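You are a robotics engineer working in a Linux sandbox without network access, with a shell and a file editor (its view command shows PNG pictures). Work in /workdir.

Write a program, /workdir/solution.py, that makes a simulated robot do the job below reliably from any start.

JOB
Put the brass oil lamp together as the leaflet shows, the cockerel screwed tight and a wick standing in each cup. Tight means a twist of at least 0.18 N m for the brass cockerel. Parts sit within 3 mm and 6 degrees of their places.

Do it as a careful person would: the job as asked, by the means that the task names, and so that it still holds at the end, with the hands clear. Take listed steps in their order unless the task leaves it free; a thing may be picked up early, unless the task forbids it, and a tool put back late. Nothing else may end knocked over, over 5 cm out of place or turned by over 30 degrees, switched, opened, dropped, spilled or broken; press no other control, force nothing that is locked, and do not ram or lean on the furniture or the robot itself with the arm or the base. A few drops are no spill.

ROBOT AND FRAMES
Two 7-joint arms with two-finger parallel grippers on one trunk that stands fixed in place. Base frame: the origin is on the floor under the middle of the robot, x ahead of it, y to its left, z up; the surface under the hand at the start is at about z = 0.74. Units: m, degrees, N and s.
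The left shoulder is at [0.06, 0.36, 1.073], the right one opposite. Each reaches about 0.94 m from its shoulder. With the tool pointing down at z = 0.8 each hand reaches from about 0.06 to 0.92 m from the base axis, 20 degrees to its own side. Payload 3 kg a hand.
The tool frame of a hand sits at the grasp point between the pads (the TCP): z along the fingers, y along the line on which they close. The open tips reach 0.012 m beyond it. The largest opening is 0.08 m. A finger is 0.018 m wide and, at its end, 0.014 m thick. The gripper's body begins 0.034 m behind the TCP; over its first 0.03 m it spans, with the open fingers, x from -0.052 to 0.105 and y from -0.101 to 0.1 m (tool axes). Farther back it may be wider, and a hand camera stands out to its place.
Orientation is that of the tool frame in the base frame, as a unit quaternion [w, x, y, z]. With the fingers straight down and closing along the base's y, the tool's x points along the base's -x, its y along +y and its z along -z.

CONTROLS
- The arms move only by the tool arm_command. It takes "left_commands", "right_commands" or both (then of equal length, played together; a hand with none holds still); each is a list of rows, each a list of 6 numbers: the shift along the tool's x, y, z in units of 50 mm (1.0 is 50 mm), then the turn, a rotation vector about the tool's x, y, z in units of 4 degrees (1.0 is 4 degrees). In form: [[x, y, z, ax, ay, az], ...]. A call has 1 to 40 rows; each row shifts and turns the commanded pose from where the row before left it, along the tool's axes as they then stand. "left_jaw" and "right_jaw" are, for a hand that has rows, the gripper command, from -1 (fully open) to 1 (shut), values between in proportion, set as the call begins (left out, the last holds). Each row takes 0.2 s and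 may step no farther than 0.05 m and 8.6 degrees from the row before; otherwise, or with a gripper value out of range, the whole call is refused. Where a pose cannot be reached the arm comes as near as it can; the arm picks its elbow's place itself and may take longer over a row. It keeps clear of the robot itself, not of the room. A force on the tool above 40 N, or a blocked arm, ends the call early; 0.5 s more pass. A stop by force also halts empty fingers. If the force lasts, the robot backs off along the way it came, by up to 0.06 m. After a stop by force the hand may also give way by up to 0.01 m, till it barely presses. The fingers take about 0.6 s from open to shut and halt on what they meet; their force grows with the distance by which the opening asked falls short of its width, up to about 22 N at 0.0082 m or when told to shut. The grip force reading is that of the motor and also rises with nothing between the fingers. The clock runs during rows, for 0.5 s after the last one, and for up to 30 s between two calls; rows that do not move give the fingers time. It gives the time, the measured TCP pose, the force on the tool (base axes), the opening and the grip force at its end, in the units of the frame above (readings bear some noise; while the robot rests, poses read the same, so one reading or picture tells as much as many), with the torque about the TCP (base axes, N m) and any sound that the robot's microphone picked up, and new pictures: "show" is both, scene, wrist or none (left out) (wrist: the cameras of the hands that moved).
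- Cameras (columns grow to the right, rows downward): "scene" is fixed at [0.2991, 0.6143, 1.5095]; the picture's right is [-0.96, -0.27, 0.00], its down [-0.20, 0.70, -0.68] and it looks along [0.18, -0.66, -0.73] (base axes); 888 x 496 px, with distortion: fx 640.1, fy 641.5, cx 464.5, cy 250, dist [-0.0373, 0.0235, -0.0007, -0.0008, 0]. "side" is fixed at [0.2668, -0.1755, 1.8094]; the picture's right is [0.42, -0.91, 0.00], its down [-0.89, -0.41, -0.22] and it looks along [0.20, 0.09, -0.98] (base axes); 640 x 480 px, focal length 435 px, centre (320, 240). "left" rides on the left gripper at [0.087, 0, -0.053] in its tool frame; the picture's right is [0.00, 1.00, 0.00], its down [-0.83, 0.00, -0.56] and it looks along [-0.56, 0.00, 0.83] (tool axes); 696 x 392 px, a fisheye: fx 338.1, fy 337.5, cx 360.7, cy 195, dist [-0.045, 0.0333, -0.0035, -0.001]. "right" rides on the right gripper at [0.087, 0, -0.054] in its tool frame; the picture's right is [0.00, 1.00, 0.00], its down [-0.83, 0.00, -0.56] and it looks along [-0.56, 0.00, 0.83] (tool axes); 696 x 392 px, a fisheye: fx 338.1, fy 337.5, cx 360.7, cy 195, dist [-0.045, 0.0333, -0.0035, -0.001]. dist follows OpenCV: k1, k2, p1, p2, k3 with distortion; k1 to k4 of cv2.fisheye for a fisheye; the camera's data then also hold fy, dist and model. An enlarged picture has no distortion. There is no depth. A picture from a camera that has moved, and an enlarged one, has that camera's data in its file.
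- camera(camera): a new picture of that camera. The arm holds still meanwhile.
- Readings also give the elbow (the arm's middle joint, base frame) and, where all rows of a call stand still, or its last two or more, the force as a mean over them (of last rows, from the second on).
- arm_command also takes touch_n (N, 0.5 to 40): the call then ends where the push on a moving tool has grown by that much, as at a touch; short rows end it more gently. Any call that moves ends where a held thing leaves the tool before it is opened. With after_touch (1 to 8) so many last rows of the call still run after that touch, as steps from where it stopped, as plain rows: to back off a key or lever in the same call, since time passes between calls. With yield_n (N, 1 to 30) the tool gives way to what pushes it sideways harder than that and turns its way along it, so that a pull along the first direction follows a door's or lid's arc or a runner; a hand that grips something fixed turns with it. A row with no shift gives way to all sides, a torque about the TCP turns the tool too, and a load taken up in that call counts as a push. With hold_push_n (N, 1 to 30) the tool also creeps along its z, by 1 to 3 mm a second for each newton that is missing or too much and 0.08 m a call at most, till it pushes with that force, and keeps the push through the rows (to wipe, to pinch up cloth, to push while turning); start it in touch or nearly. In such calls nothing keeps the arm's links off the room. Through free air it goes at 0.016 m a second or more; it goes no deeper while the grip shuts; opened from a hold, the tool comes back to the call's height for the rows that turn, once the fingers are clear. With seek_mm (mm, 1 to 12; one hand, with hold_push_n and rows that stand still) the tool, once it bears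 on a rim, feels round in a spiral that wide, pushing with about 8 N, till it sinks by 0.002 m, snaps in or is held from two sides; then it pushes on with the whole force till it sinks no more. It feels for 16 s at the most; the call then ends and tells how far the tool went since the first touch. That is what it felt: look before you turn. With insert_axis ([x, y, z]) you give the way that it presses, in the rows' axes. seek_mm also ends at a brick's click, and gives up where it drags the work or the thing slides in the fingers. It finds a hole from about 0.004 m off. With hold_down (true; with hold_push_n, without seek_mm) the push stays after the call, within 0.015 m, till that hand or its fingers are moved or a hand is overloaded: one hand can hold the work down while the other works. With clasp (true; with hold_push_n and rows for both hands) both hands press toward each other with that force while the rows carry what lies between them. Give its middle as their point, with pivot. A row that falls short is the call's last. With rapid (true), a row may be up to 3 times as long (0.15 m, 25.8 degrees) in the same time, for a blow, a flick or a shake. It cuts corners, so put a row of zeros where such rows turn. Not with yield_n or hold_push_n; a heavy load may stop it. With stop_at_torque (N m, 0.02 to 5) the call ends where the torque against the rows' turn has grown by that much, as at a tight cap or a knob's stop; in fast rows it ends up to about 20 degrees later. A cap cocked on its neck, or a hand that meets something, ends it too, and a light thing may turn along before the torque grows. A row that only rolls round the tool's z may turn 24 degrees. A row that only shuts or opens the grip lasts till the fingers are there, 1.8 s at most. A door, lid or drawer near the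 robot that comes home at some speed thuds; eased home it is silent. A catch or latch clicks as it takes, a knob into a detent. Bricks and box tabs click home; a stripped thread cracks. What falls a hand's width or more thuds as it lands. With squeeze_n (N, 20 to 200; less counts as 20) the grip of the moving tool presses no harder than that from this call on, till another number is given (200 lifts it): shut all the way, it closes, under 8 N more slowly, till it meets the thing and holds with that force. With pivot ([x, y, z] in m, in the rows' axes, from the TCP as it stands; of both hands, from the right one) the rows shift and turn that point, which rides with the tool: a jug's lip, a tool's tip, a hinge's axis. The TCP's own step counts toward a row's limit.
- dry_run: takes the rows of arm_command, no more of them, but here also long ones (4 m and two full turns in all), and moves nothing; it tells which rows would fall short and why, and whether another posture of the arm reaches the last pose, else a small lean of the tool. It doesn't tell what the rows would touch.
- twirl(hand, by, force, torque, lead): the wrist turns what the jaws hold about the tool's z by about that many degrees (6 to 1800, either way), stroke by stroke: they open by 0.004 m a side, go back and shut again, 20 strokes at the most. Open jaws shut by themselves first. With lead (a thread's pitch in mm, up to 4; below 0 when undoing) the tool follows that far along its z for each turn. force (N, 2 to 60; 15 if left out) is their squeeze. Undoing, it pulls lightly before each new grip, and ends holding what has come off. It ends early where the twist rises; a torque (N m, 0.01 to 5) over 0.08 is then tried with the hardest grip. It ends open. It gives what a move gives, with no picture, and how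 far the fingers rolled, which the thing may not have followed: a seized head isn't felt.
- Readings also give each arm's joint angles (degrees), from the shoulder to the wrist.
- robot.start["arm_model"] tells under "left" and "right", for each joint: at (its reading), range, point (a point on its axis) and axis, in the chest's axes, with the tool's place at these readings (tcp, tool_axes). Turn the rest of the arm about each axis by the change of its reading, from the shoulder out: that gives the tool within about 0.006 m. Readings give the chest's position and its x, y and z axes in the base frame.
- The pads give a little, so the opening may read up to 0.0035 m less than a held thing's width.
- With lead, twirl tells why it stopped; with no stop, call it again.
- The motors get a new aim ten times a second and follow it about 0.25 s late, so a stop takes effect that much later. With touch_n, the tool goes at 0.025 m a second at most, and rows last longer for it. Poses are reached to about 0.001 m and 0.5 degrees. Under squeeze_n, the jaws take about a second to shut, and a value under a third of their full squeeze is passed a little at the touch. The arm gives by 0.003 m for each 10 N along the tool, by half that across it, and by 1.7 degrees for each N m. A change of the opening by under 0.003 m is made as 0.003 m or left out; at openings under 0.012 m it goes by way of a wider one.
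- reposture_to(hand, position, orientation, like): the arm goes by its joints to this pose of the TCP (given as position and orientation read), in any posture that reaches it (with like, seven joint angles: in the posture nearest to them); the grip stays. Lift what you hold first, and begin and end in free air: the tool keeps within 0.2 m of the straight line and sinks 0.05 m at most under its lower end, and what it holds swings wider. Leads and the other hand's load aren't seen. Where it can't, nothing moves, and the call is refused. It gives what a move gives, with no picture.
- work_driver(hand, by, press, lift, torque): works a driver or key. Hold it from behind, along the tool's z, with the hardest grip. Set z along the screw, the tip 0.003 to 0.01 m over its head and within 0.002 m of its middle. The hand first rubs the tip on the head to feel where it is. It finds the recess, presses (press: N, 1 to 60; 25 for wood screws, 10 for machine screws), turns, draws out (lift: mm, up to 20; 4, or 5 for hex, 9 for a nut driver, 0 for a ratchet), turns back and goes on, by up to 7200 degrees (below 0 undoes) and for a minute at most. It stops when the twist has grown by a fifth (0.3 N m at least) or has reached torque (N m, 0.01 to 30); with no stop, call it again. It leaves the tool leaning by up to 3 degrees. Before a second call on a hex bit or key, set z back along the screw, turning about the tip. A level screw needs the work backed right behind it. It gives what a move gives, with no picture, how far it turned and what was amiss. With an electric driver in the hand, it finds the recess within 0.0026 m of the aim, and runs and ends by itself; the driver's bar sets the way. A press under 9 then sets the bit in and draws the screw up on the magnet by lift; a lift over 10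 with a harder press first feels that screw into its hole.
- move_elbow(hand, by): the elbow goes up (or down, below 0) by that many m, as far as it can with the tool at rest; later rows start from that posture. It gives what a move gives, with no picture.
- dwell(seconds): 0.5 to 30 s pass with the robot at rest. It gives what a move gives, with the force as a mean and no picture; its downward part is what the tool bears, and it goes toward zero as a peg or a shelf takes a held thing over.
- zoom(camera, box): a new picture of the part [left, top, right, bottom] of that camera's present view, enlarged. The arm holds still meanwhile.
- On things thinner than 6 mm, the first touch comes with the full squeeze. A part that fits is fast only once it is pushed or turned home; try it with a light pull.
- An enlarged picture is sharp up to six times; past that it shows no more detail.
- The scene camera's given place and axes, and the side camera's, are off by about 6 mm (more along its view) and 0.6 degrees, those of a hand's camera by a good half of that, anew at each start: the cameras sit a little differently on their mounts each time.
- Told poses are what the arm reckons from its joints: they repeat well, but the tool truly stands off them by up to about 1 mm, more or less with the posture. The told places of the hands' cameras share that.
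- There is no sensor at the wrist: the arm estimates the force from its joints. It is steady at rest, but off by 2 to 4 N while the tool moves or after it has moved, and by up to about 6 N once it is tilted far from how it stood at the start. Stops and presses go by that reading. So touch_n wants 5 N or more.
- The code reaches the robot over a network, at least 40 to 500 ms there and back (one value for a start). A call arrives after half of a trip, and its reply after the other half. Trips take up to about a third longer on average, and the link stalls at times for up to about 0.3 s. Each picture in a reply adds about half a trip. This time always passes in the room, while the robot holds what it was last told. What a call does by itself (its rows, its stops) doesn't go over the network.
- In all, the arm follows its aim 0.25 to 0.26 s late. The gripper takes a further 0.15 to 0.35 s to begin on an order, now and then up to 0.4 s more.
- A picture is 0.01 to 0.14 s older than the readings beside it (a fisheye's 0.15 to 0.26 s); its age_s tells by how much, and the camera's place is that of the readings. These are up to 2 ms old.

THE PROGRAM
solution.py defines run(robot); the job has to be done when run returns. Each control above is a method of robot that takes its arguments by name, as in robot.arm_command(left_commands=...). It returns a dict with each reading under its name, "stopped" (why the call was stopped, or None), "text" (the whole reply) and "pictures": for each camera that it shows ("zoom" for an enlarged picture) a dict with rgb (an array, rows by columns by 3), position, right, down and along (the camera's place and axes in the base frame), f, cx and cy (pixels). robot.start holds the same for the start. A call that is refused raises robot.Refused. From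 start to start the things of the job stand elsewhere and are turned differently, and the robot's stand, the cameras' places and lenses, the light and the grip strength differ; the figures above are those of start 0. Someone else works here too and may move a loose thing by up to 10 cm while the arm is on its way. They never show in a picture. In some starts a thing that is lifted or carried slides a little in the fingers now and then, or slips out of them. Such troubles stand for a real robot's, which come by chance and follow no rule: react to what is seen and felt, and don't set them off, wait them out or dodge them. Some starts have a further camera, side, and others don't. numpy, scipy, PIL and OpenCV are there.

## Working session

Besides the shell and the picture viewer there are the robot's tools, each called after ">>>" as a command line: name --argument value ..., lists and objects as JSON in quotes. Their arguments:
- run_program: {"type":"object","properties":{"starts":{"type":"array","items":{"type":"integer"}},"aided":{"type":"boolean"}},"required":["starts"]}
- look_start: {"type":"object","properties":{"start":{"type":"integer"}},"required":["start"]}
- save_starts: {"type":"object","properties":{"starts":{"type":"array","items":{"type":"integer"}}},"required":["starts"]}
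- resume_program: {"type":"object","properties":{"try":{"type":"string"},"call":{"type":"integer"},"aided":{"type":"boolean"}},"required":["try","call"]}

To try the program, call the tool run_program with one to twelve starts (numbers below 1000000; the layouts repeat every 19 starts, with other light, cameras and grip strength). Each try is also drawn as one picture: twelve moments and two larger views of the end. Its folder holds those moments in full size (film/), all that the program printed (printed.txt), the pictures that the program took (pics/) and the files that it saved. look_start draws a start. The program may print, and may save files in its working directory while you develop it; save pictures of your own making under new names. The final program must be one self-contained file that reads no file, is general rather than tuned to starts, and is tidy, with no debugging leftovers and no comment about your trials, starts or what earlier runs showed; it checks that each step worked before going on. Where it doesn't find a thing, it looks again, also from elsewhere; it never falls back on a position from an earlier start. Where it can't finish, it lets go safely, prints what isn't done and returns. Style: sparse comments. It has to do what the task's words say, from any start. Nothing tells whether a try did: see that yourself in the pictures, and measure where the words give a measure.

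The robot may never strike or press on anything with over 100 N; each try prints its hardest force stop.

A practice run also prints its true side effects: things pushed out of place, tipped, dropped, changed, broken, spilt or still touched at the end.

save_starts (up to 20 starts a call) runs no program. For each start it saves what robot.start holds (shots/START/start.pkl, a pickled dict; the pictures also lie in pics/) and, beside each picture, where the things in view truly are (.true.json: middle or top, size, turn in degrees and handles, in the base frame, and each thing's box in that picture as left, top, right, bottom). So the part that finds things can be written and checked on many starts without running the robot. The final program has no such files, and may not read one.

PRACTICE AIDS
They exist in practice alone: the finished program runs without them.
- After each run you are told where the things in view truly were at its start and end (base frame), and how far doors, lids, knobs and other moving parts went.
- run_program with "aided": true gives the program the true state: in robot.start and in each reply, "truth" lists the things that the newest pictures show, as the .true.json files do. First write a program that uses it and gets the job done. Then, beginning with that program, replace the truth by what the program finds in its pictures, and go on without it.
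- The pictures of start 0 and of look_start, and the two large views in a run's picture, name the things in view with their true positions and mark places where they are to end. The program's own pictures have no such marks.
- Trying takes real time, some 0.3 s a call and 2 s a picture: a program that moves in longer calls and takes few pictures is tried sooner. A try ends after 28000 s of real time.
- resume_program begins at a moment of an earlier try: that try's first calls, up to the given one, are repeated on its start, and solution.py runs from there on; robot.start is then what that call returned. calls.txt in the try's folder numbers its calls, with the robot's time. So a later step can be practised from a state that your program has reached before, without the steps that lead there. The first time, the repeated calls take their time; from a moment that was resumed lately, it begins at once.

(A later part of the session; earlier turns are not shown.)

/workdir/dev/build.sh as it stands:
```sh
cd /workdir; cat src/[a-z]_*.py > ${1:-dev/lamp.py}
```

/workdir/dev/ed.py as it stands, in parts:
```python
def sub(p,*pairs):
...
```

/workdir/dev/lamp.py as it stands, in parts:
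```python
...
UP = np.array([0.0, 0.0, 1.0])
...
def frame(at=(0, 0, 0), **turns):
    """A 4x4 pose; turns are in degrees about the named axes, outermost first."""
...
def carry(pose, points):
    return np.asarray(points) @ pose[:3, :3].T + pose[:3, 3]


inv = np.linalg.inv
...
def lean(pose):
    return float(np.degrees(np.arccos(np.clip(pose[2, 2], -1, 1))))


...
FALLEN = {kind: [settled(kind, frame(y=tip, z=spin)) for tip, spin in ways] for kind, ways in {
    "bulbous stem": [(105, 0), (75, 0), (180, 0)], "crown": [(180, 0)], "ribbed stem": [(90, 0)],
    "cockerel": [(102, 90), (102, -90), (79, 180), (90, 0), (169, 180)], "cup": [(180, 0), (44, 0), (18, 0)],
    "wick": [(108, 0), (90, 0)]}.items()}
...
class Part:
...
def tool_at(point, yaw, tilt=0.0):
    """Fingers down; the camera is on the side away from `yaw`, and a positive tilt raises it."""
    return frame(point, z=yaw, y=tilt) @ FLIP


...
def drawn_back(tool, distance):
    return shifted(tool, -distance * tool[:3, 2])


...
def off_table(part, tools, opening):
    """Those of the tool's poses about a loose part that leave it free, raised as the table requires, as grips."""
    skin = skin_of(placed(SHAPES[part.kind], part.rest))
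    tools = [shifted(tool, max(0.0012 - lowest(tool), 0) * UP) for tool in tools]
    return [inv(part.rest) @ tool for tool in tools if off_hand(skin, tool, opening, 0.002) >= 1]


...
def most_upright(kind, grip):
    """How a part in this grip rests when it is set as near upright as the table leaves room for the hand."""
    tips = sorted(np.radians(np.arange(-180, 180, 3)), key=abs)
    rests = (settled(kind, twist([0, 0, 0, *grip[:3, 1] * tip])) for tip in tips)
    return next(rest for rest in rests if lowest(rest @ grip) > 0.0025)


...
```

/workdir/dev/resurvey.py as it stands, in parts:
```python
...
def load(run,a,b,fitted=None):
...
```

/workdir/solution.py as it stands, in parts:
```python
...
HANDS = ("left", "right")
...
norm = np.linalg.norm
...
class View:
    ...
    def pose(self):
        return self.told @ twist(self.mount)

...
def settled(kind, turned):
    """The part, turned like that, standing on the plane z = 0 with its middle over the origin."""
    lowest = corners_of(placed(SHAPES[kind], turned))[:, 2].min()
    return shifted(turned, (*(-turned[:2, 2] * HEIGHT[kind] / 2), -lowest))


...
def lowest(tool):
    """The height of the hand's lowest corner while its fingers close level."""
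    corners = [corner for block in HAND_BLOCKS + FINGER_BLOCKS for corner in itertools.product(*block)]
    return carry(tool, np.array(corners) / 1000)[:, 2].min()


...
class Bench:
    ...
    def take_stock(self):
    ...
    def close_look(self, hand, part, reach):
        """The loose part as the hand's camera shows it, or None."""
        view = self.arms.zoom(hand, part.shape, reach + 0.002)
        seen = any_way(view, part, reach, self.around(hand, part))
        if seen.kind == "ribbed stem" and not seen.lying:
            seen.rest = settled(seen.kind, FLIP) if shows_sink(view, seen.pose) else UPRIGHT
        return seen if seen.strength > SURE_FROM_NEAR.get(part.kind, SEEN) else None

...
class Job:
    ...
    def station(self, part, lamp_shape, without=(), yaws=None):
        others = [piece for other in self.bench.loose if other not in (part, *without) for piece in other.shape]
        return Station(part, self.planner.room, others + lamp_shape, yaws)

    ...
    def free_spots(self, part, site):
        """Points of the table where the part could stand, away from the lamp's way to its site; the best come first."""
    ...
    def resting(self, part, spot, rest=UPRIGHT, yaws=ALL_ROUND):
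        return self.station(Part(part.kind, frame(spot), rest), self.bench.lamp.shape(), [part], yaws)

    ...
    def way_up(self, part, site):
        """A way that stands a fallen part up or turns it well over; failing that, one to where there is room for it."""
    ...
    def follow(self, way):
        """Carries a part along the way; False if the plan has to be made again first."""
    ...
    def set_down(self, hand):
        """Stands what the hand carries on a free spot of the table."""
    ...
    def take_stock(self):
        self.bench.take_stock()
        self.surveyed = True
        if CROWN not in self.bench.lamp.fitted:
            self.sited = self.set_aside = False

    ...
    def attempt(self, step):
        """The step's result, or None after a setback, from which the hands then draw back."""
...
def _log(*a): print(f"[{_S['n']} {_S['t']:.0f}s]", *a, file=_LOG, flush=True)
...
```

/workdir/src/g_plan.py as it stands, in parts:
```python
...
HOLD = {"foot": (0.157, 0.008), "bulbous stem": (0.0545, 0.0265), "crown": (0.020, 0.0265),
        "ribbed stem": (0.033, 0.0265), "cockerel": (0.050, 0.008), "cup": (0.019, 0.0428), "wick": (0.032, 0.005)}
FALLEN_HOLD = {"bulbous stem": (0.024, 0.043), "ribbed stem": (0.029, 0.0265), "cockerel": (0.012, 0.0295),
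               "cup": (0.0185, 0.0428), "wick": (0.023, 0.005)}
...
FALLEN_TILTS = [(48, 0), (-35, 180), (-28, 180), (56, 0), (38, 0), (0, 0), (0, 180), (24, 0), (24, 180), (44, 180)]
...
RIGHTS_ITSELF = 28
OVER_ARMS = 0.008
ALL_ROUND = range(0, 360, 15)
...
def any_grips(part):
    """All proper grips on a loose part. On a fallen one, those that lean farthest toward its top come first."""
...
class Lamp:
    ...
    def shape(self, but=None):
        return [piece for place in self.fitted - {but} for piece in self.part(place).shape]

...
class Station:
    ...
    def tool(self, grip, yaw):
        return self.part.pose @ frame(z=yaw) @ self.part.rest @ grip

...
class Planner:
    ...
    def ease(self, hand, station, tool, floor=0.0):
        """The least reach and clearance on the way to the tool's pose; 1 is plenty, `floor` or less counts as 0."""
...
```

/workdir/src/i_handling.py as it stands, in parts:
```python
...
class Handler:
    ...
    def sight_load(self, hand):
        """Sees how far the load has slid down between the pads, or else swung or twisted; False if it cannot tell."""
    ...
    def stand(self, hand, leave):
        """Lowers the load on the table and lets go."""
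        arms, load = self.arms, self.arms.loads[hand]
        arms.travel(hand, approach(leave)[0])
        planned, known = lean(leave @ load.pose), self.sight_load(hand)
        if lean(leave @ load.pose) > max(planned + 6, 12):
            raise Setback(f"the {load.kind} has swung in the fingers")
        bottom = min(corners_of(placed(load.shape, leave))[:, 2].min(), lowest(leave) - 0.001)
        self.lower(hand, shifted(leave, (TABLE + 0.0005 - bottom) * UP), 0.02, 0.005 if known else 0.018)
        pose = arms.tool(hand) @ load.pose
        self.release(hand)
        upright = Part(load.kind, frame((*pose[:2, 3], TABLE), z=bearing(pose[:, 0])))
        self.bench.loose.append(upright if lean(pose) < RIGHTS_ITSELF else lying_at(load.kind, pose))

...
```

```bash
cd /workdir; for r in runs/01[678]_start*; do python3 - "$r" <<'E'
import sys,re
L=open(sys.argv[1]+'/log.txt').read().split('\n')
for i,l in enumerate(L):
    if ' take wick' in l and 'place None' in l:
        out=[l.split('take wick')[1][:90]]
        for m in L[i+1:i+16]:
            if ' take ' in m: break
            if 'close_look' in m: out.append('CL '+' '.join(m.split('->')[1].split()[4:])[:60])
            if 'grasp' in m: out.append(m.split(']')[1].strip()[:60])
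            if 'load wick' in m: out.append(m.split(']')[1].strip()[:70])
            if 'SETBACK' in m: out.append(m.split(']')[1][:40]); break
        if any('/108' in o or '/9' in o or '/10' in o or '/8' in o or '/11' in o for o in out): print(sys.argv[1][5:], l.split(']')[0], ' ;; '.join(out))
E
done
```

```text
016_start57 [635 1075s  left ease 0.98 (0.400 -0.158 0.757 y-155 t38) -> place None (0.352 0.055 0.757 y-150 t38) ;; CL (0.408,-0.154) 0.90/108 err(0.3 -1.5 9.0) tilt108 1.0s ;; grasp -> gap 0.0046 off(-0.7 -0.6 0.3) grip 26.0 0.1s ;; load wick True took d(2.5 -0.1 4.8) sw 3.8 err(13.4 7.8 10.8) tilt88 |
016_start57 [678 1147s  right ease 1.17 (0.354 0.057 0.757 y-149 t48) -> place None (0.355 0.052 0.768 y60 t-39) ;; CL (0.363,0.062) 0.95/108 err(-0.2 -0.1 9.0) tilt108 1.0s ;; grasp -> gap 0.0038 off(-0.3 0.5 0.6) grip 25.5 0.1s ;; load wick True took d(7.6 -0.2 9.3) sw 0.0 err(-0.7 -1.3 1.0) tilt2 |  ;; CL (0.632,-0.167) 0.95/108 err(-1.7 -0.1 9.0) tilt108 1.4s
016_start57 [736 1239s  right ease 1.20 (0.630 -0.176 0.759 y82 t-35) -> place None (0.347 0.063 0.766 y-195 t58) ;; CL (0.631,-0.167) 0.92/108 err(-1.2 1.6 9.0) tilt108 1.0s ;;  SETBACK the fingers did not close on th
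016_start57 [835 1407s  right ease 0.61 (0.637 -0.172 0.754 y84 t-0) -> place None (0.357 0.066 0.754 y-240 t-0) ;; CL (0.636,-0.178) 0.82/108 err(-0.0 -0.2 11.0) tilt108 1.2s ;; grasp -> gap 0.0049 off(0.0 -0.4 0.8) grip 26.0 0.1s ;; load wick True took d(0.0 0.8 1.0) sw 0.0 err(5.6 -11.2 21.1) tilt109 
016_start57 [878 1478s  right ease 1.20 (0.357 0.064 0.757 y-240 t48) -> place None (0.356 0.054 0.768 y60 t-39) ;; CL (0.362,0.055) 0.93/90 err(-1.3 -1.3 4.0) tilt90 1.1s ;; grasp -> gap 0.0049 off(-0.3 1.2 -0.6) grip 26.4 0.1s ;; load wick True took d(0.4 -0.2 0.5) sw 0.0 err(-0.9 -2.2 0.7) tilt4 | 
016_start63 [572 1015s  right ease 1.20 (0.319 0.015 0.757 y81 t48) -> place None (0.390 -0.040 0.768 y90 t-39) ;; CL (0.317,0.006) 0.90/108 err(-1.2 -0.5 9.0) tilt108 1.1s ;; grasp -> gap 0.0044 off(-0.1 0.5 -0.3) grip 28.8 0.1s ;; load wick True took d(2.3 0.6 2.9) sw 0.0 err(-0.8 -1.7 2.5) tilt4 | s
016_start65 [503 906s  right ease 0.78 (0.707 -0.283 0.754 y-60 t-0) -> place None (0.446 0.006 0.754 y-240 t-0) ;; CL (0.704,-0.277) 0.84/108 err(-0.4 -0.7 11.0) tilt108 2.1s
016_start65 [508 913s  right ease 0.83 (0.709 -0.281 0.754 y-51 t-0) -> place None (0.447 0.006 0.754 y-240 t-0) ;; CL (0.705,-0.276) 0.83/108 err(-0.4 -1.0 11.0) tilt108 1.1s ;; grasp -> gap 0.0035 off(-0.3 0.0 0.1) grip 43.1 0.1s ;; load wick True took d(11.5 -1.3 -2.9) sw 11.0 err(8.8 -14.5 23.3) tilt ;;  SETBACK the wick has swung in the finge
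016_start65 [554 995s  left ease 0.76 (0.457 0.010 0.757 y-121 t44) -> place None (0.451 0.004 0.757 y-105 t44) ;; CL (0.455,0.006) 0.92/107 err(0.2 0.2 11.0) tilt108 2.2s ;;  SETBACK the fingers did not close on th
016_start65 [589 1050s  right ease 0.26 (0.457 0.010 0.757 y-121 t44) -> place None (0.449 -0.004 0.757 y75 t44) ;; CL (0.455,0.006) 0.94/107 err(-0.5 -1.2 11.0) tilt108 2.1s ;;  SETBACK the fingers did not close on th
016_start65 [626 1134s  left ease 0.34 (0.457 0.013 0.757 y-121 t24) -> place None (0.449 0.025 0.757 y75 t24) ;; CL (0.454,0.008) 0.99/107 err(0.9 0.5 11.0) tilt108 1.0s ;; grasp -> gap 0.0037 off(-0.1 -1.2 0.8) grip 42.7 0.1s ;; load wick False took d(0.0 0.0 0.0) sw 0.0 err(3.8 6.4 22.1) tilt103 |
016_start65 [668 1210s  left ease 1.20 (0.448 0.028 0.757 y-110 t48) -> place None (0.448 0.007 0.768 y-75 t-39) ;; CL (0.451,0.038) 0.96/108 err(0.0 0.5 11.0) tilt108 2.0s
016_start65 [673 1218s  left ease 0.83 (0.451 0.029 0.762 y-102 t56) -> place None (0.442 0.014 0.767 y-60 t-37) ;; CL (0.453,0.039) 0.89/108 err(-0.4 0.7 11.0) tilt108 1.2s ;;  SETBACK the fingers did not close on th
016_start65 [708 1281s  right ease 0.85 (0.450 0.029 0.762 y-102 t56) -> place None (0.442 -0.014 0.767 y60 t-37) ;; CL (0.452,0.038) 0.89/108 err(-0.7 -0.1 11.0) tilt108 1.1s ;;  SETBACK the fingers did not close on th
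016_start65 [742 1338s  left ease 0.76 (0.452 0.035 0.757 y78 t44) -> place None (0.451 0.004 0.757 y-105 t44) ;; CL (0.453,0.039) 0.94/107 err(0.1 0.3 11.0) tilt108 2.4s ;; grasp -> gap 0.0035 off(-0.2 0.3 1.0) grip 42.5 0.1s ;; load wick False took d(0.0 0.0 0.0) sw 0.0 err(-3.9 -11.6 22.9) tilt10
016_start65 [784 1418s  left ease 1.20 (0.457 0.001 0.757 y85 t48) -> place None (0.448 0.007 0.768 y-75 t-39) ;; CL (0.456,-0.008) 0.89/90 err(-0.1 0.3 2.0) tilt90 1.2s ;; grasp -> gap 0.004 off(0.6 0.1 0.5) grip 42.7 0.1s ;; load wick True took d(2.9 0.0 0.4) sw 5.4 err(-1.0 4.0 1.5) tilt13 | s
016_start66 [926 1615s  left ease 0.93 (0.553 -0.172 0.754 y-58 t-0) -> place None (0.450 -0.007 0.754 y-90 t-0) ;; CL (0.549,-0.166) 0.95/108 err(-0.8 0.1 9.0) tilt108 2.3s
016_start66 [933 1631s  right ease 1.20 (0.533 -0.142 0.757 y-237 t48) -> place None (0.448 -0.009 0.768 y75 t-39 ;; CL (0.538,-0.150) 0.95/108 err(0.5 -0.2 9.0) tilt108 1.1s ;; grasp -> gap 0.0044 off(-0.0 -0.3 0.8) grip 37.7 0.1s ;; load wick True took d(1.6 -0.0 6.3) sw 4.9 err(0.5 2.9 2.3) tilt11 | s
016_start67 [772 1356s  right ease 0.54 (0.701 -0.193 0.754 y-179 t-0) -> place None (0.444 -0.002 0.754 y15 t-0) ;; CL (0.694,-0.193) 0.89/108 err(-0.0 0.6 9.0) tilt108 1.2s ;; grasp -> gap 0.0043 off(-0.3 0.6 -0.4) grip 29.9 0.1s ;; load wick True took d(-0.0 0.8 0.8) sw 0.0 err(7.6 3.3 17.2) tilt106 |
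016_start67 [812 1434s  left ease 1.20 (0.447 0.000 0.757 y-164 t48) -> place None (0.443 0.007 0.768 y-45 t-39) ;; CL (0.456,0.003) 0.90/108 err(-0.3 -0.4 9.0) tilt108 1.1s ;;  SETBACK the fingers did not close on th
016_start68 [837 1388s  left ease 1.20 (0.446 -0.066 0.757 y-114 t48) -> place None (0.445 0.008 0.768 y-60 t-38) ;; CL (0.450,-0.057) 0.90/110 err(0.5 0.6 9.0) tilt108 1.2s ;; grasp -> gap 0.0046 off(-0.7 -0.3 -0.2) grip 23.8 0.1s ;; load wick True took d(3.3 -0.7 4.2) sw 0.0 err(-0.5 0.9 3.2) tilt11 |  ;; CL (0.642,-0.148) 0.95/108 err(-0.4 -0.3 9.0) tilt108 1.4s
016_start68 [895 1470s  left ease 1.20 (0.633 -0.144 0.757 y-200 t48) -> place None (0.448 0.009 0.768 y-75 t-39) ;; CL (0.642,-0.147) 0.89/108 err(0.8 0.5 9.0) tilt108 1.1s ;;  SETBACK the fingers did not close on th
017_start76 [83 156s  left ease 1.20 (0.433 0.150 0.757 y25 t48) -> place None (0.420 0.130 0.768 y-90 t-39) ;; CL (0.424,0.146) 0.90/108 err(-0.4 -0.2 9.0) tilt108 1.5s ;; grasp -> gap 0.0042 off(-0.1 0.7 -0.2) grip 42.9 0.1s ;; load wick True took d(3.4 0.9 4.2) sw 0.0 err(-0.4 0.3 2.6) tilt11 | s
017_start76 [276 494s  right ease 0.81 (0.286 0.029 0.757 y-181 t48) -> place None (0.430 -0.120 0.768 y-180 t-3 ;; CL (0.295,0.029) 0.95/108 err(-0.2 0.1 9.0) tilt108 1.6s ;; grasp -> gap 0.0044 off(-0.2 0.5 -0.1) grip 42.8 0.1s ;; load wick True took d(3.1 -0.5 3.9) sw 0.0 err(2.9 0.4 0.2) tilt0 | s=
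017_start77 [211 381s  right ease 0.94 (0.322 -0.082 0.757 y-224 t48) -> place None (0.489 -0.092 0.768 y-195 t- ;; CL (0.329,-0.089) 0.95/108 err(0.4 -0.3 11.0) tilt108 1.5s ;; grasp -> gap 0.0033 off(0.0 -0.1 -0.2) grip 41.8 0.1s ;; load wick True took d(-0.0 -0.1 -0.1) sw 0.0 err(1.1 -0.1 14.7) tilt3  ;;  SETBACK the wick does not go down
017_start77 [316 571s  left ease 0.61 (0.318 -0.034 0.757 y-169 t48) -> place None (0.478 -0.081 0.768 y-75 t-39 ;; CL (0.328,-0.032) 0.96/108 err(0.3 -0.3 9.0) tilt108 1.5s ;; grasp -> gap 0.004 off(0.1 -0.1 0.2) grip 42.3 0.1s ;; load wick True took d(4.9 0.3 6.0) sw 0.0 err(-1.0 1.9 0.3) tilt2 | s=
017_start79 [80 166s  left ease 0.81 (0.348 0.082 0.757 y-154 t48) -> place None (0.488 0.115 0.768 y-210 t-39) ;; CL (0.357,0.086) 0.96/108 err(-0.0 0.2 9.0) tilt108 1.5s ;; grasp -> gap 0.0043 off(-0.0 -0.5 -0.6) grip 33.8 0.1s ;; load wick True took d(3.0 1.0 3.7) sw 0.0 err(-1.8 0.4 6.5) tilt16 | s
017_start79 [257 563s  left ease 0.68 (0.346 0.087 0.757 y-165 t48) -> place None (0.428 0.115 0.768 y-210 t-39) ;; CL (0.356,0.090) 0.87/108 err(-0.0 -0.3 11.0) tilt108 1.5s ;; grasp -> gap 0.0046 off(0.3 0.3 0.4) grip 33.8 0.1s ;; load wick True took d(3.4 0.5 4.2) sw 0.0 err(0.1 0.0 2.9) tilt13 | s=
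017_start79 [365 789s  left ease 0.78 (0.510 -0.293 0.772 y-45 t-28) -> place None (0.346 0.086 0.752 y-165 t56) ;; CL (0.510,-0.293) 0.96/0 err(-0.6 0.4 -0.0) tilt0 0.1s ;; grasp -> gap 0.0048 off(-0.0 -0.0 0.2) grip 34.0 0.1s ;; load wick True took d(1.2 0.2 -2.2) sw 1.5 err(15.9 3.8 14.8) tilt84 | ;; CL (0.359,0.089) 0.92/108 err(0.4 -0.2 11.0) tilt108 3.5s
017_start79 [406 876s  right ease 0.94 (0.346 0.085 0.757 y-166 t48) -> place None (0.328 0.081 0.768 y75 t-39) ;; CL (0.355,0.088) 0.88/108 err(0.4 -0.3 11.0) tilt108 1.5s ;; grasp -> gap 0.0048 off(0.8 0.1 0.5) grip 33.7 0.1s ;; load wick True took d(3.6 0.9 4.4) sw 0.0 err(-0.3 -0.3 3.6) tilt13 | 
017_start82 [43 74s  right ease 1.20 (0.654 -0.119 0.772 y45 t-28) -> place None (0.346 0.064 0.752 y-195 t56) ;; CL (0.654,-0.119) 0.99/0 err(0.2 -0.3 0.0) tilt0 0.1s ;; grasp -> gap 0.0046 off(0.0 -0.1 -0.4) grip 43.3 0.1s ;; load wick True took d(1.1 -0.0 -0.7) sw 0.0 err(16.0 -4.6 14.1) tilt84 ;; CL (0.360,0.060) 0.94/108 err(1.1 -0.4 9.0) tilt108 3.7s
017_start82 [80 153s  right ease 1.12 (0.347 0.062 0.757 y-197 t48) -> place None (0.395 -0.008 0.768 y-240 t-3 ;; CL (0.356,0.060) 0.96/108 err(0.9 -0.5 9.0) tilt108 1.4s ;; grasp -> gap 0.0044 off(-0.0 0.5 -0.4) grip 43.0 0.1s ;; load wick True took d(3.9 -0.3 4.8) sw 0.0 err(-0.4 0.6 2.4) tilt15 | 
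017_start82 [299 597s  left ease 0.78 (0.710 -0.084 0.772 y30 t-28) -> place None (0.420 0.135 0.752 y90 t56) ;; CL (0.710,-0.084) 0.98/0 err(-0.6 -0.6 0.0) tilt0 0.1s ;; grasp -> gap 0.0042 off(-0.2 -1.3 2.0) grip 43.1 0.1s ;; load wick True took d(1.5 -1.9 -1.0) sw 0.0 err(0.6 -16.7 13.3) tilt84 ;; CL (0.421,0.119) 0.94/108 err(0.5 0.4 9.0) tilt108 3.8s
017_start82 [336 664s  left ease 1.20 (0.421 0.132 0.757 y-270 t48) -> place None (0.420 0.160 0.768 y-90 t-39) ;; CL (0.422,0.122) 0.88/108 err(0.3 -0.1 9.0) tilt108 1.4s ;; grasp -> gap 0.0044 off(-0.5 0.1 0.1) grip 43.0 0.1s ;; load wick True took d(4.8 0.4 5.9) sw 0.0 err(0.1 -2.1 4.3) tilt23 | s
018_start91 [526 939s  right ease 1.03 (0.731 -0.168 0.759 y-267 t-35) -> place None (0.440 0.006 0.765 y-210 t5 ;; CL (0.730,-0.160) 0.88/108 err(-0.4 -0.9 9.0) tilt108 1.3s ;; grasp -> gap 0.0045 off(0.3 -0.6 -0.3) grip 33.6 0.1s ;; load wick True took d(-0.3 0.5 0.2) sw 0.0 err(-0.0 -0.3 11.3) tilt23  ;;  SETBACK the wick does not go down
018_start98 [601 1202s  left ease 0.79 (0.437 -0.291 0.753 y-120 t-0) -> place None (0.515 0.123 0.753 y30 t-0) ;; CL (0.440,-0.286) 0.79/108 err(-1.0 0.1 9.0) tilt108 2.7s ;; grasp -> gap 0.0046 off(-0.5 -0.0 -0.2) grip 39.1 0.1s ;; load wick True took d(7.6 -1.1 -0.8) sw 0.1 err(-14.6 -8.9 22.2) tilt1
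018_start98 [638 1274s  left ease 1.20 (0.508 0.121 0.756 y28 t48) -> place None (0.505 0.125 0.767 y-45 t-36) ;; CL (0.501,0.117) 0.96/108 err(0.7 -0.2 9.0) tilt108 1.3s ;;  SETBACK the fingers did not close on th
018_start98 [673 1339s  left ease 0.61 (0.445 0.089 0.756 y25 t44) -> place None (0.507 0.121 0.756 y-30 t44) ;; CL (0.448,0.090) 0.79/108 err(0.3 -0.7 9.0) tilt108 2.8s ;; grasp -> gap 0.0046 off(0.5 -0.6 1.2) grip 39.0 0.1s ;; load wick True took d(-5.0 -0.1 -2.3) sw 3.5 err(14.6 -7.4 15.0) tilt9
018_start98 [712 1412s  left ease 0.91 (0.508 0.122 0.756 y-214 t48) -> place None (0.506 0.124 0.767 y-45 t-36) ;; CL (0.516,0.117) 0.88/90 err(0.0 -0.0 2.0) tilt90 1.2s ;;  SETBACK the fingers did not close on th
018_start98 [790 1599s  left ease 0.60 (0.598 -0.002 0.756 y64 t44) -> place None (0.507 0.122 0.756 y-30 t44) ;; CL (0.600,0.001) 0.95/90 err(0.0 -0.4 4.0) tilt90 1.3s ;; grasp -> gap 0.0046 off(0.0 -1.2 2.1) grip 39.4 0.1s ;; load wick True took d(-4.7 -0.8 2.8) sw 0.4 err(15.1 -9.0 7.3) tilt90  ;; CL (0.512,0.118) 0.85/90 err(-0.4 0.2 2.0) tilt90 1.7s
018_start98 [831 1681s  right ease 0.41 (0.504 0.123 0.756 y-210 t48) -> place None (0.505 0.123 0.767 y-30 t-36) ;; CL (0.512,0.118) 0.91/90 err(-0.3 0.6 2.0) tilt90 1.4s ;;  SETBACK the fingers did not close on th
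018_start98 [869 1756s  right ease 0.49 (0.567 0.087 0.756 y-29 t48) -> place None (0.442 0.150 0.768 y0 t-36) ;; CL (0.559,0.092) 0.96/108 err(-0.4 1.3 9.0) tilt108 1.3s ;;  SETBACK the fingers did not close on th
```

```bash
cd /workdir; grep -n '"wick": (0.0' runs/017_start76/*.py runs/016_start57/*.py runs/018_start98/*.py dev/src_016pre/*.py | cut -c1-220; grep -n 'lowest(tool), 0)' runs/017_start76/*.py runs/018_start98/*.py | cut -c1-200; ls runs/018_start98 | head; grep -n -A12 '^\[638 ' runs/018_start98/log.txt | cut -c1-200
```

```text
runs/017_start76/solution.py:873:        "ribbed stem": (0.033, 0.0265), "cockerel": (0.050, 0.008), "cup": (0.019, 0.0428), "wick": (0.032, 0.005)}
runs/017_start76/solution.py:875:               "cup": (0.0185, 0.0428), "wick": (0.024, 0.005)}
runs/016_start57/solution.py:866:        "ribbed stem": (0.033, 0.0265), "cockerel": (0.050, 0.008), "cup": (0.019, 0.0428), "wick": (0.032, 0.005)}
runs/016_start57/solution.py:868:               "cup": (0.0185, 0.0428), "wick": (0.024, 0.005)}
runs/018_start98/solution.py:873:        "ribbed stem": (0.033, 0.0265), "cockerel": (0.050, 0.008), "cup": (0.019, 0.0428), "wick": (0.032, 0.005)}
runs/018_start98/solution.py:875:               "cup": (0.0185, 0.0428), "wick": (0.023, 0.005)}
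dev/src_016pre/g_plan.py:12:        "ribbed stem": (0.033, 0.0265), "cockerel": (0.050, 0.008), "cup": (0.019, 0.0428), "wick": (0.032, 0.005)}
dev/src_016pre/g_plan.py:14:               "cup": (0.0185, 0.0428), "wick": (0.024, 0.005)}
runs/017_start76/solution.py:908:    tools = [shifted(tool, max(0.002 - lowest(tool), 0) * UP) for tool in tools]
runs/017_start76/solution.py:915:        return [shifted(tool, max(OVER_ARMS - lowest(tool), 0) * UP) for tool in grips_on("crown", (0, -14, -24, 30))]
runs/018_start98/solution.py:909:    tools = [shifted(tool, max(0.0012 - lowest(tool), 0) * UP) for tool in tools]
runs/018_start98/solution.py:916:        return [shifted(tool, max(OVER_ARMS - lowest(tool), 0) * UP) for tool in grips_on("crown", (0, -14, -24, 30))]
calls.txt
film
film.png
fits.pkl
log.txt
pics
printed.txt
solution.py
state.pkl
331:[638 1274s] take wick left ease 1.20 (0.508 0.121 0.756 y28 t48) -> place None (0.505 0.125 0.767 y-45 t-36)
332-[641 1285s]    fit wick/108 s=0.96 d(1.9 0.1) turn 0.2 err(0.7 -0.2 9.0) tilt108 1.2s
333-[641 1285s]    close_look -> wick r0.012 from 0.72/108 (0.501,0.117) 0.96/108 err(0.7 -0.2 9.0) tilt108 1.3s
334-[643 1288s]    still_there -> wick s=0.95 d(0.6 0.0 0.4) 0.1s
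335-[645 1292s] SETBACK the fingers did not close on the wick
336-[645 1292s]    grasp failed gap 0.0 off(-0.2 -0.1 -0.6) low 0.6
337-[651 1303s]    TRUTH new cotton wick [0.447, 0.09, 0.746] tilt 108 [0.731, 0.762]
338-[664 1325s]    elbow right [0.0559, -0.3041, 1.3949] 
339-[666 1326s]    fit lamp s=0.56 d(-2.5 0.5) turn -0.0 err(0.4 1.2 0.0) tilt0 1.9s
340-[669 1337s]    elbow left [-0.0479, 0.3511, 1.3811] 
341-[671 1339s]    fit wick s=0.27 d(0.0 1.4) turn 0.0 err(8.6 3.4 9.0) tilt108 0.1s
342-[671 1339s]    fit wick/108 s=0.87 d(-8.1 -2.2) turn -155.2 err(0.5 -0.2 9.0) tilt108 1.7s
343-[671 1339s]    close_look -> wick r0.02 from 0.75/0 (0.456,0.092) 0.87/108 err(0.5 -0.2 9.0) tilt108 1.8s
```

```bash
cd /workdir; sh dev/build.sh; cat > dev/wickgrip.py <<'E'
import sys; sys.path.insert(0,'/workdir/dev')
import lamp as L
from lamp import *
for rest in FALLEN['wick']:
  part=Part('wick',frame(),rest)
  for hold in (.011,.012,.013,.014,.015,.016):
    out=[]
    for tilt,yaw in [(48,0),(51,0),(53,0),(56,0),(-35,180),(-32,180),(-28,180)]:
        point=carry(rest,hold*UP)
        g=off_table(part,[drawn_back(tool_at(point,yaw,tilt),.004)],.04)
        if not g: out.append('   --   '); continue
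        g=g[0]
        ax=carry(inv(g),np.linspace(.003,.0105,16)[:,None]*UP)
        depth=np.minimum(np.minimum(.009-abs(ax[:,0]),.012-ax[:,2]),ax[:,2]+.005)
        out.append(f"t{tilt}: {lean(most_upright('wick',g)):3.0f} d{depth.max()*1000:.1f}/{depth.min()*1000:.1f}")
    print(round(lean(rest)),hold,*out,sep=' | ')
E
OMP_NUM_THREADS=1 python3 dev/wickgrip.py
```

```text
108 | 0.011 | t48:  33 d4.5/0.8 | t51:  33 d4.7/0.6 | t53:  30 d3.6/-0.7 | t56:  27 d1.2/-2.8 | t-35:  36 d2.1/-0.1 | t-32:  45 d4.2/2.4 | t-28:  48 d4.3/3.0
108 | 0.012 | t48:  27 d3.8/0.1 | t51:  27 d4.0/-0.1 | t53:  24 d2.8/-1.5 | t56:  24 d1.1/-3.6 | t-35:  27 d1.6/-0.6 | t-32:  33 d3.7/1.9 | t-28:  36 d3.9/2.2
108 | 0.013 | t48:  27 d3.1/-0.6 | t51:  24 d3.2/-0.9 | t53:  24 d2.1/-2.2 | t56:  21 d0.3/-4.3 | t-35:  24 d1.0/-1.2 | t-32:  27 d3.2/1.4 | t-28:  30 d3.4/1.4
108 | 0.014 | t48:  27 d2.4/-1.4 | t51:  24 d2.5/-1.6 | t53:  21 d1.3/-3.0 | t56:  18 d-0.5/-5.1 | t-35:  21 d0.5/-1.7 | t-32:  24 d2.7/0.9 | t-28:  30 d3.0/0.5
108 | 0.015 | t48:  27 d1.7/-2.1 | t51:  24 d1.7/-2.3 | t53:  21 d0.6/-3.7 | t56:  18 d-1.3/-5.9 | t-35:  21 d-0.0/-2.2 | t-32:  24 d2.2/0.3 | t-28:  27 d2.5/-0.3
108 | 0.016 | t48:  27 d1.0/-2.8 | t51:  24 d1.0/-3.1 | t53:  21 d-0.2/-4.5 | t56:  18 d-2.1/-6.7 | t-35:  21 d-0.6/-2.8 | t-32:  24 d1.7/-0.5 | t-28:  27 d2.1/-1.2
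90 | 0.011 | t48:  18 d4.8/-0.8 | t51:  18 d5.0/-0.9 | t53:  15 d3.8/-2.1 | t56:  12 d1.4/-4.1 | t-35:  21 d2.5/-1.8 | t-32:  27 d4.6/0.6 | t-28:  30 d4.7/1.2
90 | 0.012 | t48:  15 d4.0/-1.5 | t51:  12 d4.2/-1.7 | t53:  12 d3.0/-2.9 | t56:   9 d1.2/-5.0 | t-35:  15 d1.9/-2.4 | t-32:  18 d4.0/0.0 | t-28:  21 d4.2/0.7
90 | 0.013 | t48:   9 d3.3/-2.3 | t51:   9 d3.4/-2.4 | t53:   6 d2.2/-3.7 | t56:   6 d0.4/-5.8 | t-35:   9 d1.3/-3.0 | t-32:  12 d3.5/-0.5 | t-28:  12 d3.7/0.2
90 | 0.014 | t48:   9 d2.6/-3.0 | t51:   6 d2.6/-3.2 | t53:   6 d1.4/-4.5 | t56:   3 d-0.4/-6.6 | t-35:   6 d0.8/-3.5 | t-32:   9 d3.0/-1.0 | t-28:  12 d3.3/-0.2
90 | 0.015 | t48:   9 d1.8/-3.8 | t51:   6 d1.8/-4.0 | t53:   3 d0.6/-5.3 | t56:   0 d-1.2/-7.5 | t-35:   3 d0.2/-4.1 | t-32:   6 d2.4/-1.5 | t-28:  12 d2.8/-0.7
90 | 0.016 | t48:   9 d1.1/-4.5 | t51:   6 d1.1/-4.8 | t53:   3 d-0.1/-6.1 | t56:   0 d-2.1/-8.3 | t-35:   3 d-0.4/-4.7 | t-32:   6 d1.9/-2.1 | t-28:   9 d2.3/-1.2
```

```bash
cd /workdir; cp -r src dev/src_018; python3 - <<'E'
import sys; sys.path.insert(0,'dev')
from ed import sub
sub('src/g_plan.py',('OVER_ARMS = 0.008','OVER_TABLE, OVER_ARMS = 0.0012, 0.008'),('max(0.0012 - lowest(tool), 0)','max(OVER_TABLE - lowest(tool), 0)'))
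sub('src/i_handling.py',('''        planned, known = lean(leave @ load.pose), self.sight_load(hand)
''','''        planned = lean(leave @ load.pose)
        self.sight_load(hand)
'''),('0.02, 0.005 if known else 0.018)','0.025, 0.02)'))
E
cat > dev/lab2.py <<'E'


_MAX_SETBACKS = 40
_VAR = {'A': (.024, .005, .002, [(48, 0)]), 'B': (.027, .005, .0012, [(48, 0)]), 'E': (.029, .005, .0012, [(48, 0)]),
        'C': (.012, .018, .0012, [(50, 0)]), 'b': (.027, .005, .0012, [(-35, 180)]), 'c': (.013, .018, .0012, [(-32, 180)]),
        '_': (.026, .005, .0012, list(FALLEN_TILTS))}
def _use(v):
    global OVER_TABLE
    FALLEN_HOLD['wick'] = _VAR[v][:2]; OVER_TABLE = _VAR[v][2]; FALLEN_TILTS[:] = _VAR[v][3]
def _run(robot):
    job = Job(robot); b = job.bench; job.take_stock()
    rng = np.random.default_rng(int(abs(b.lamp.pose[0, 3]) * 1e7)); res = []
    order = itertools.cycle(rng.permutation(list(_ORDER))); v = next(order)
    def relook(hand):
        p = b.loose[-1]; s = b.close_look(hand, p, .02)
        if s: p.pose, p.rest = s.pose, s.rest
        job.surveyed = bool(s); return s
    for _ in range(4 * _N):
        if len(res) >= _N or _S['t'] > _T: break
        if job.arms.loads: job.attempt(lambda: job.set_down(*job.arms.loads)); continue
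        if not job.surveyed: job.attempt(job.take_stock); continue
        job.planner.barred.clear(); _use(v)
        down = [p for p in b.loose if p.fallen and p.kind == 'wick']
        if down:
            w = job.way_up(down[0], b.lamp)
            if w and lean(w.goal.part.rest) < 30:
                _log('LAB try', v); ok = job.attempt(lambda: job.follow(w))
                if ok is False: continue
                s = ok and relook(w.hand)
                res.append(f"{v}{'' if lean(down[0].rest) > 99 else '9'}{'!' if not ok else '?' if not s else '-' if s.fallen else '+'}"); _log('LAB res', res[-1]); v = next(order)
                continue
            _use('_'); w = job.way_up(down[0], b.lamp)
            if not w: b.loose.remove(down[0]); continue
            _log('LAB default')
            if job.attempt(lambda: job.follow(w)): relook(w.hand)
            continue
        way = None; grip = tool_at(HOLD['wick'][0] * UP, 0, -28)
        for part in sorted((p for p in b.loose if p.kind == 'wick'), key=lambda p: norm(p.pose[:2, 3] - (.45, 0))):
            src = job.station(part, b.lamp.shape())
            for spot, yaw in itertools.product(job.free_spots(part, b.lamp)[:3], rng.permutation(np.arange(0, 360, 30))):
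                w = job.planner.way(src, job.resting(part, spot, settled('wick', frame(y=84)), [yaw]), [grip])
                if not w or w.ease < .5: continue
                later = job.resting(part, spot, FALLEN['wick'][0]); g = any_grips(later.part)[0]
                if min(max(job.planner.ease(h, later, later.tool(g, yaw + d), .3) for h in HANDS) for d in (-8, 8)) > .3: way = w; break
            if way: break
        if not way: res.append(v + 's'); v = next(order); continue
        if job.attempt(lambda: job.follow(way)): relook(way.hand)
    job.attempt(job.retire); print(*sorted(res))
E
sh dev/mk.sh; cat dev/lab2.py >> solution.py; echo "_ORDER, _N, _T = 'ABECbc', 18, 3000" >> solution.py; python3 -c "import ast;ast.parse(open('solution.py').read())"
```

```text
(no output)
```

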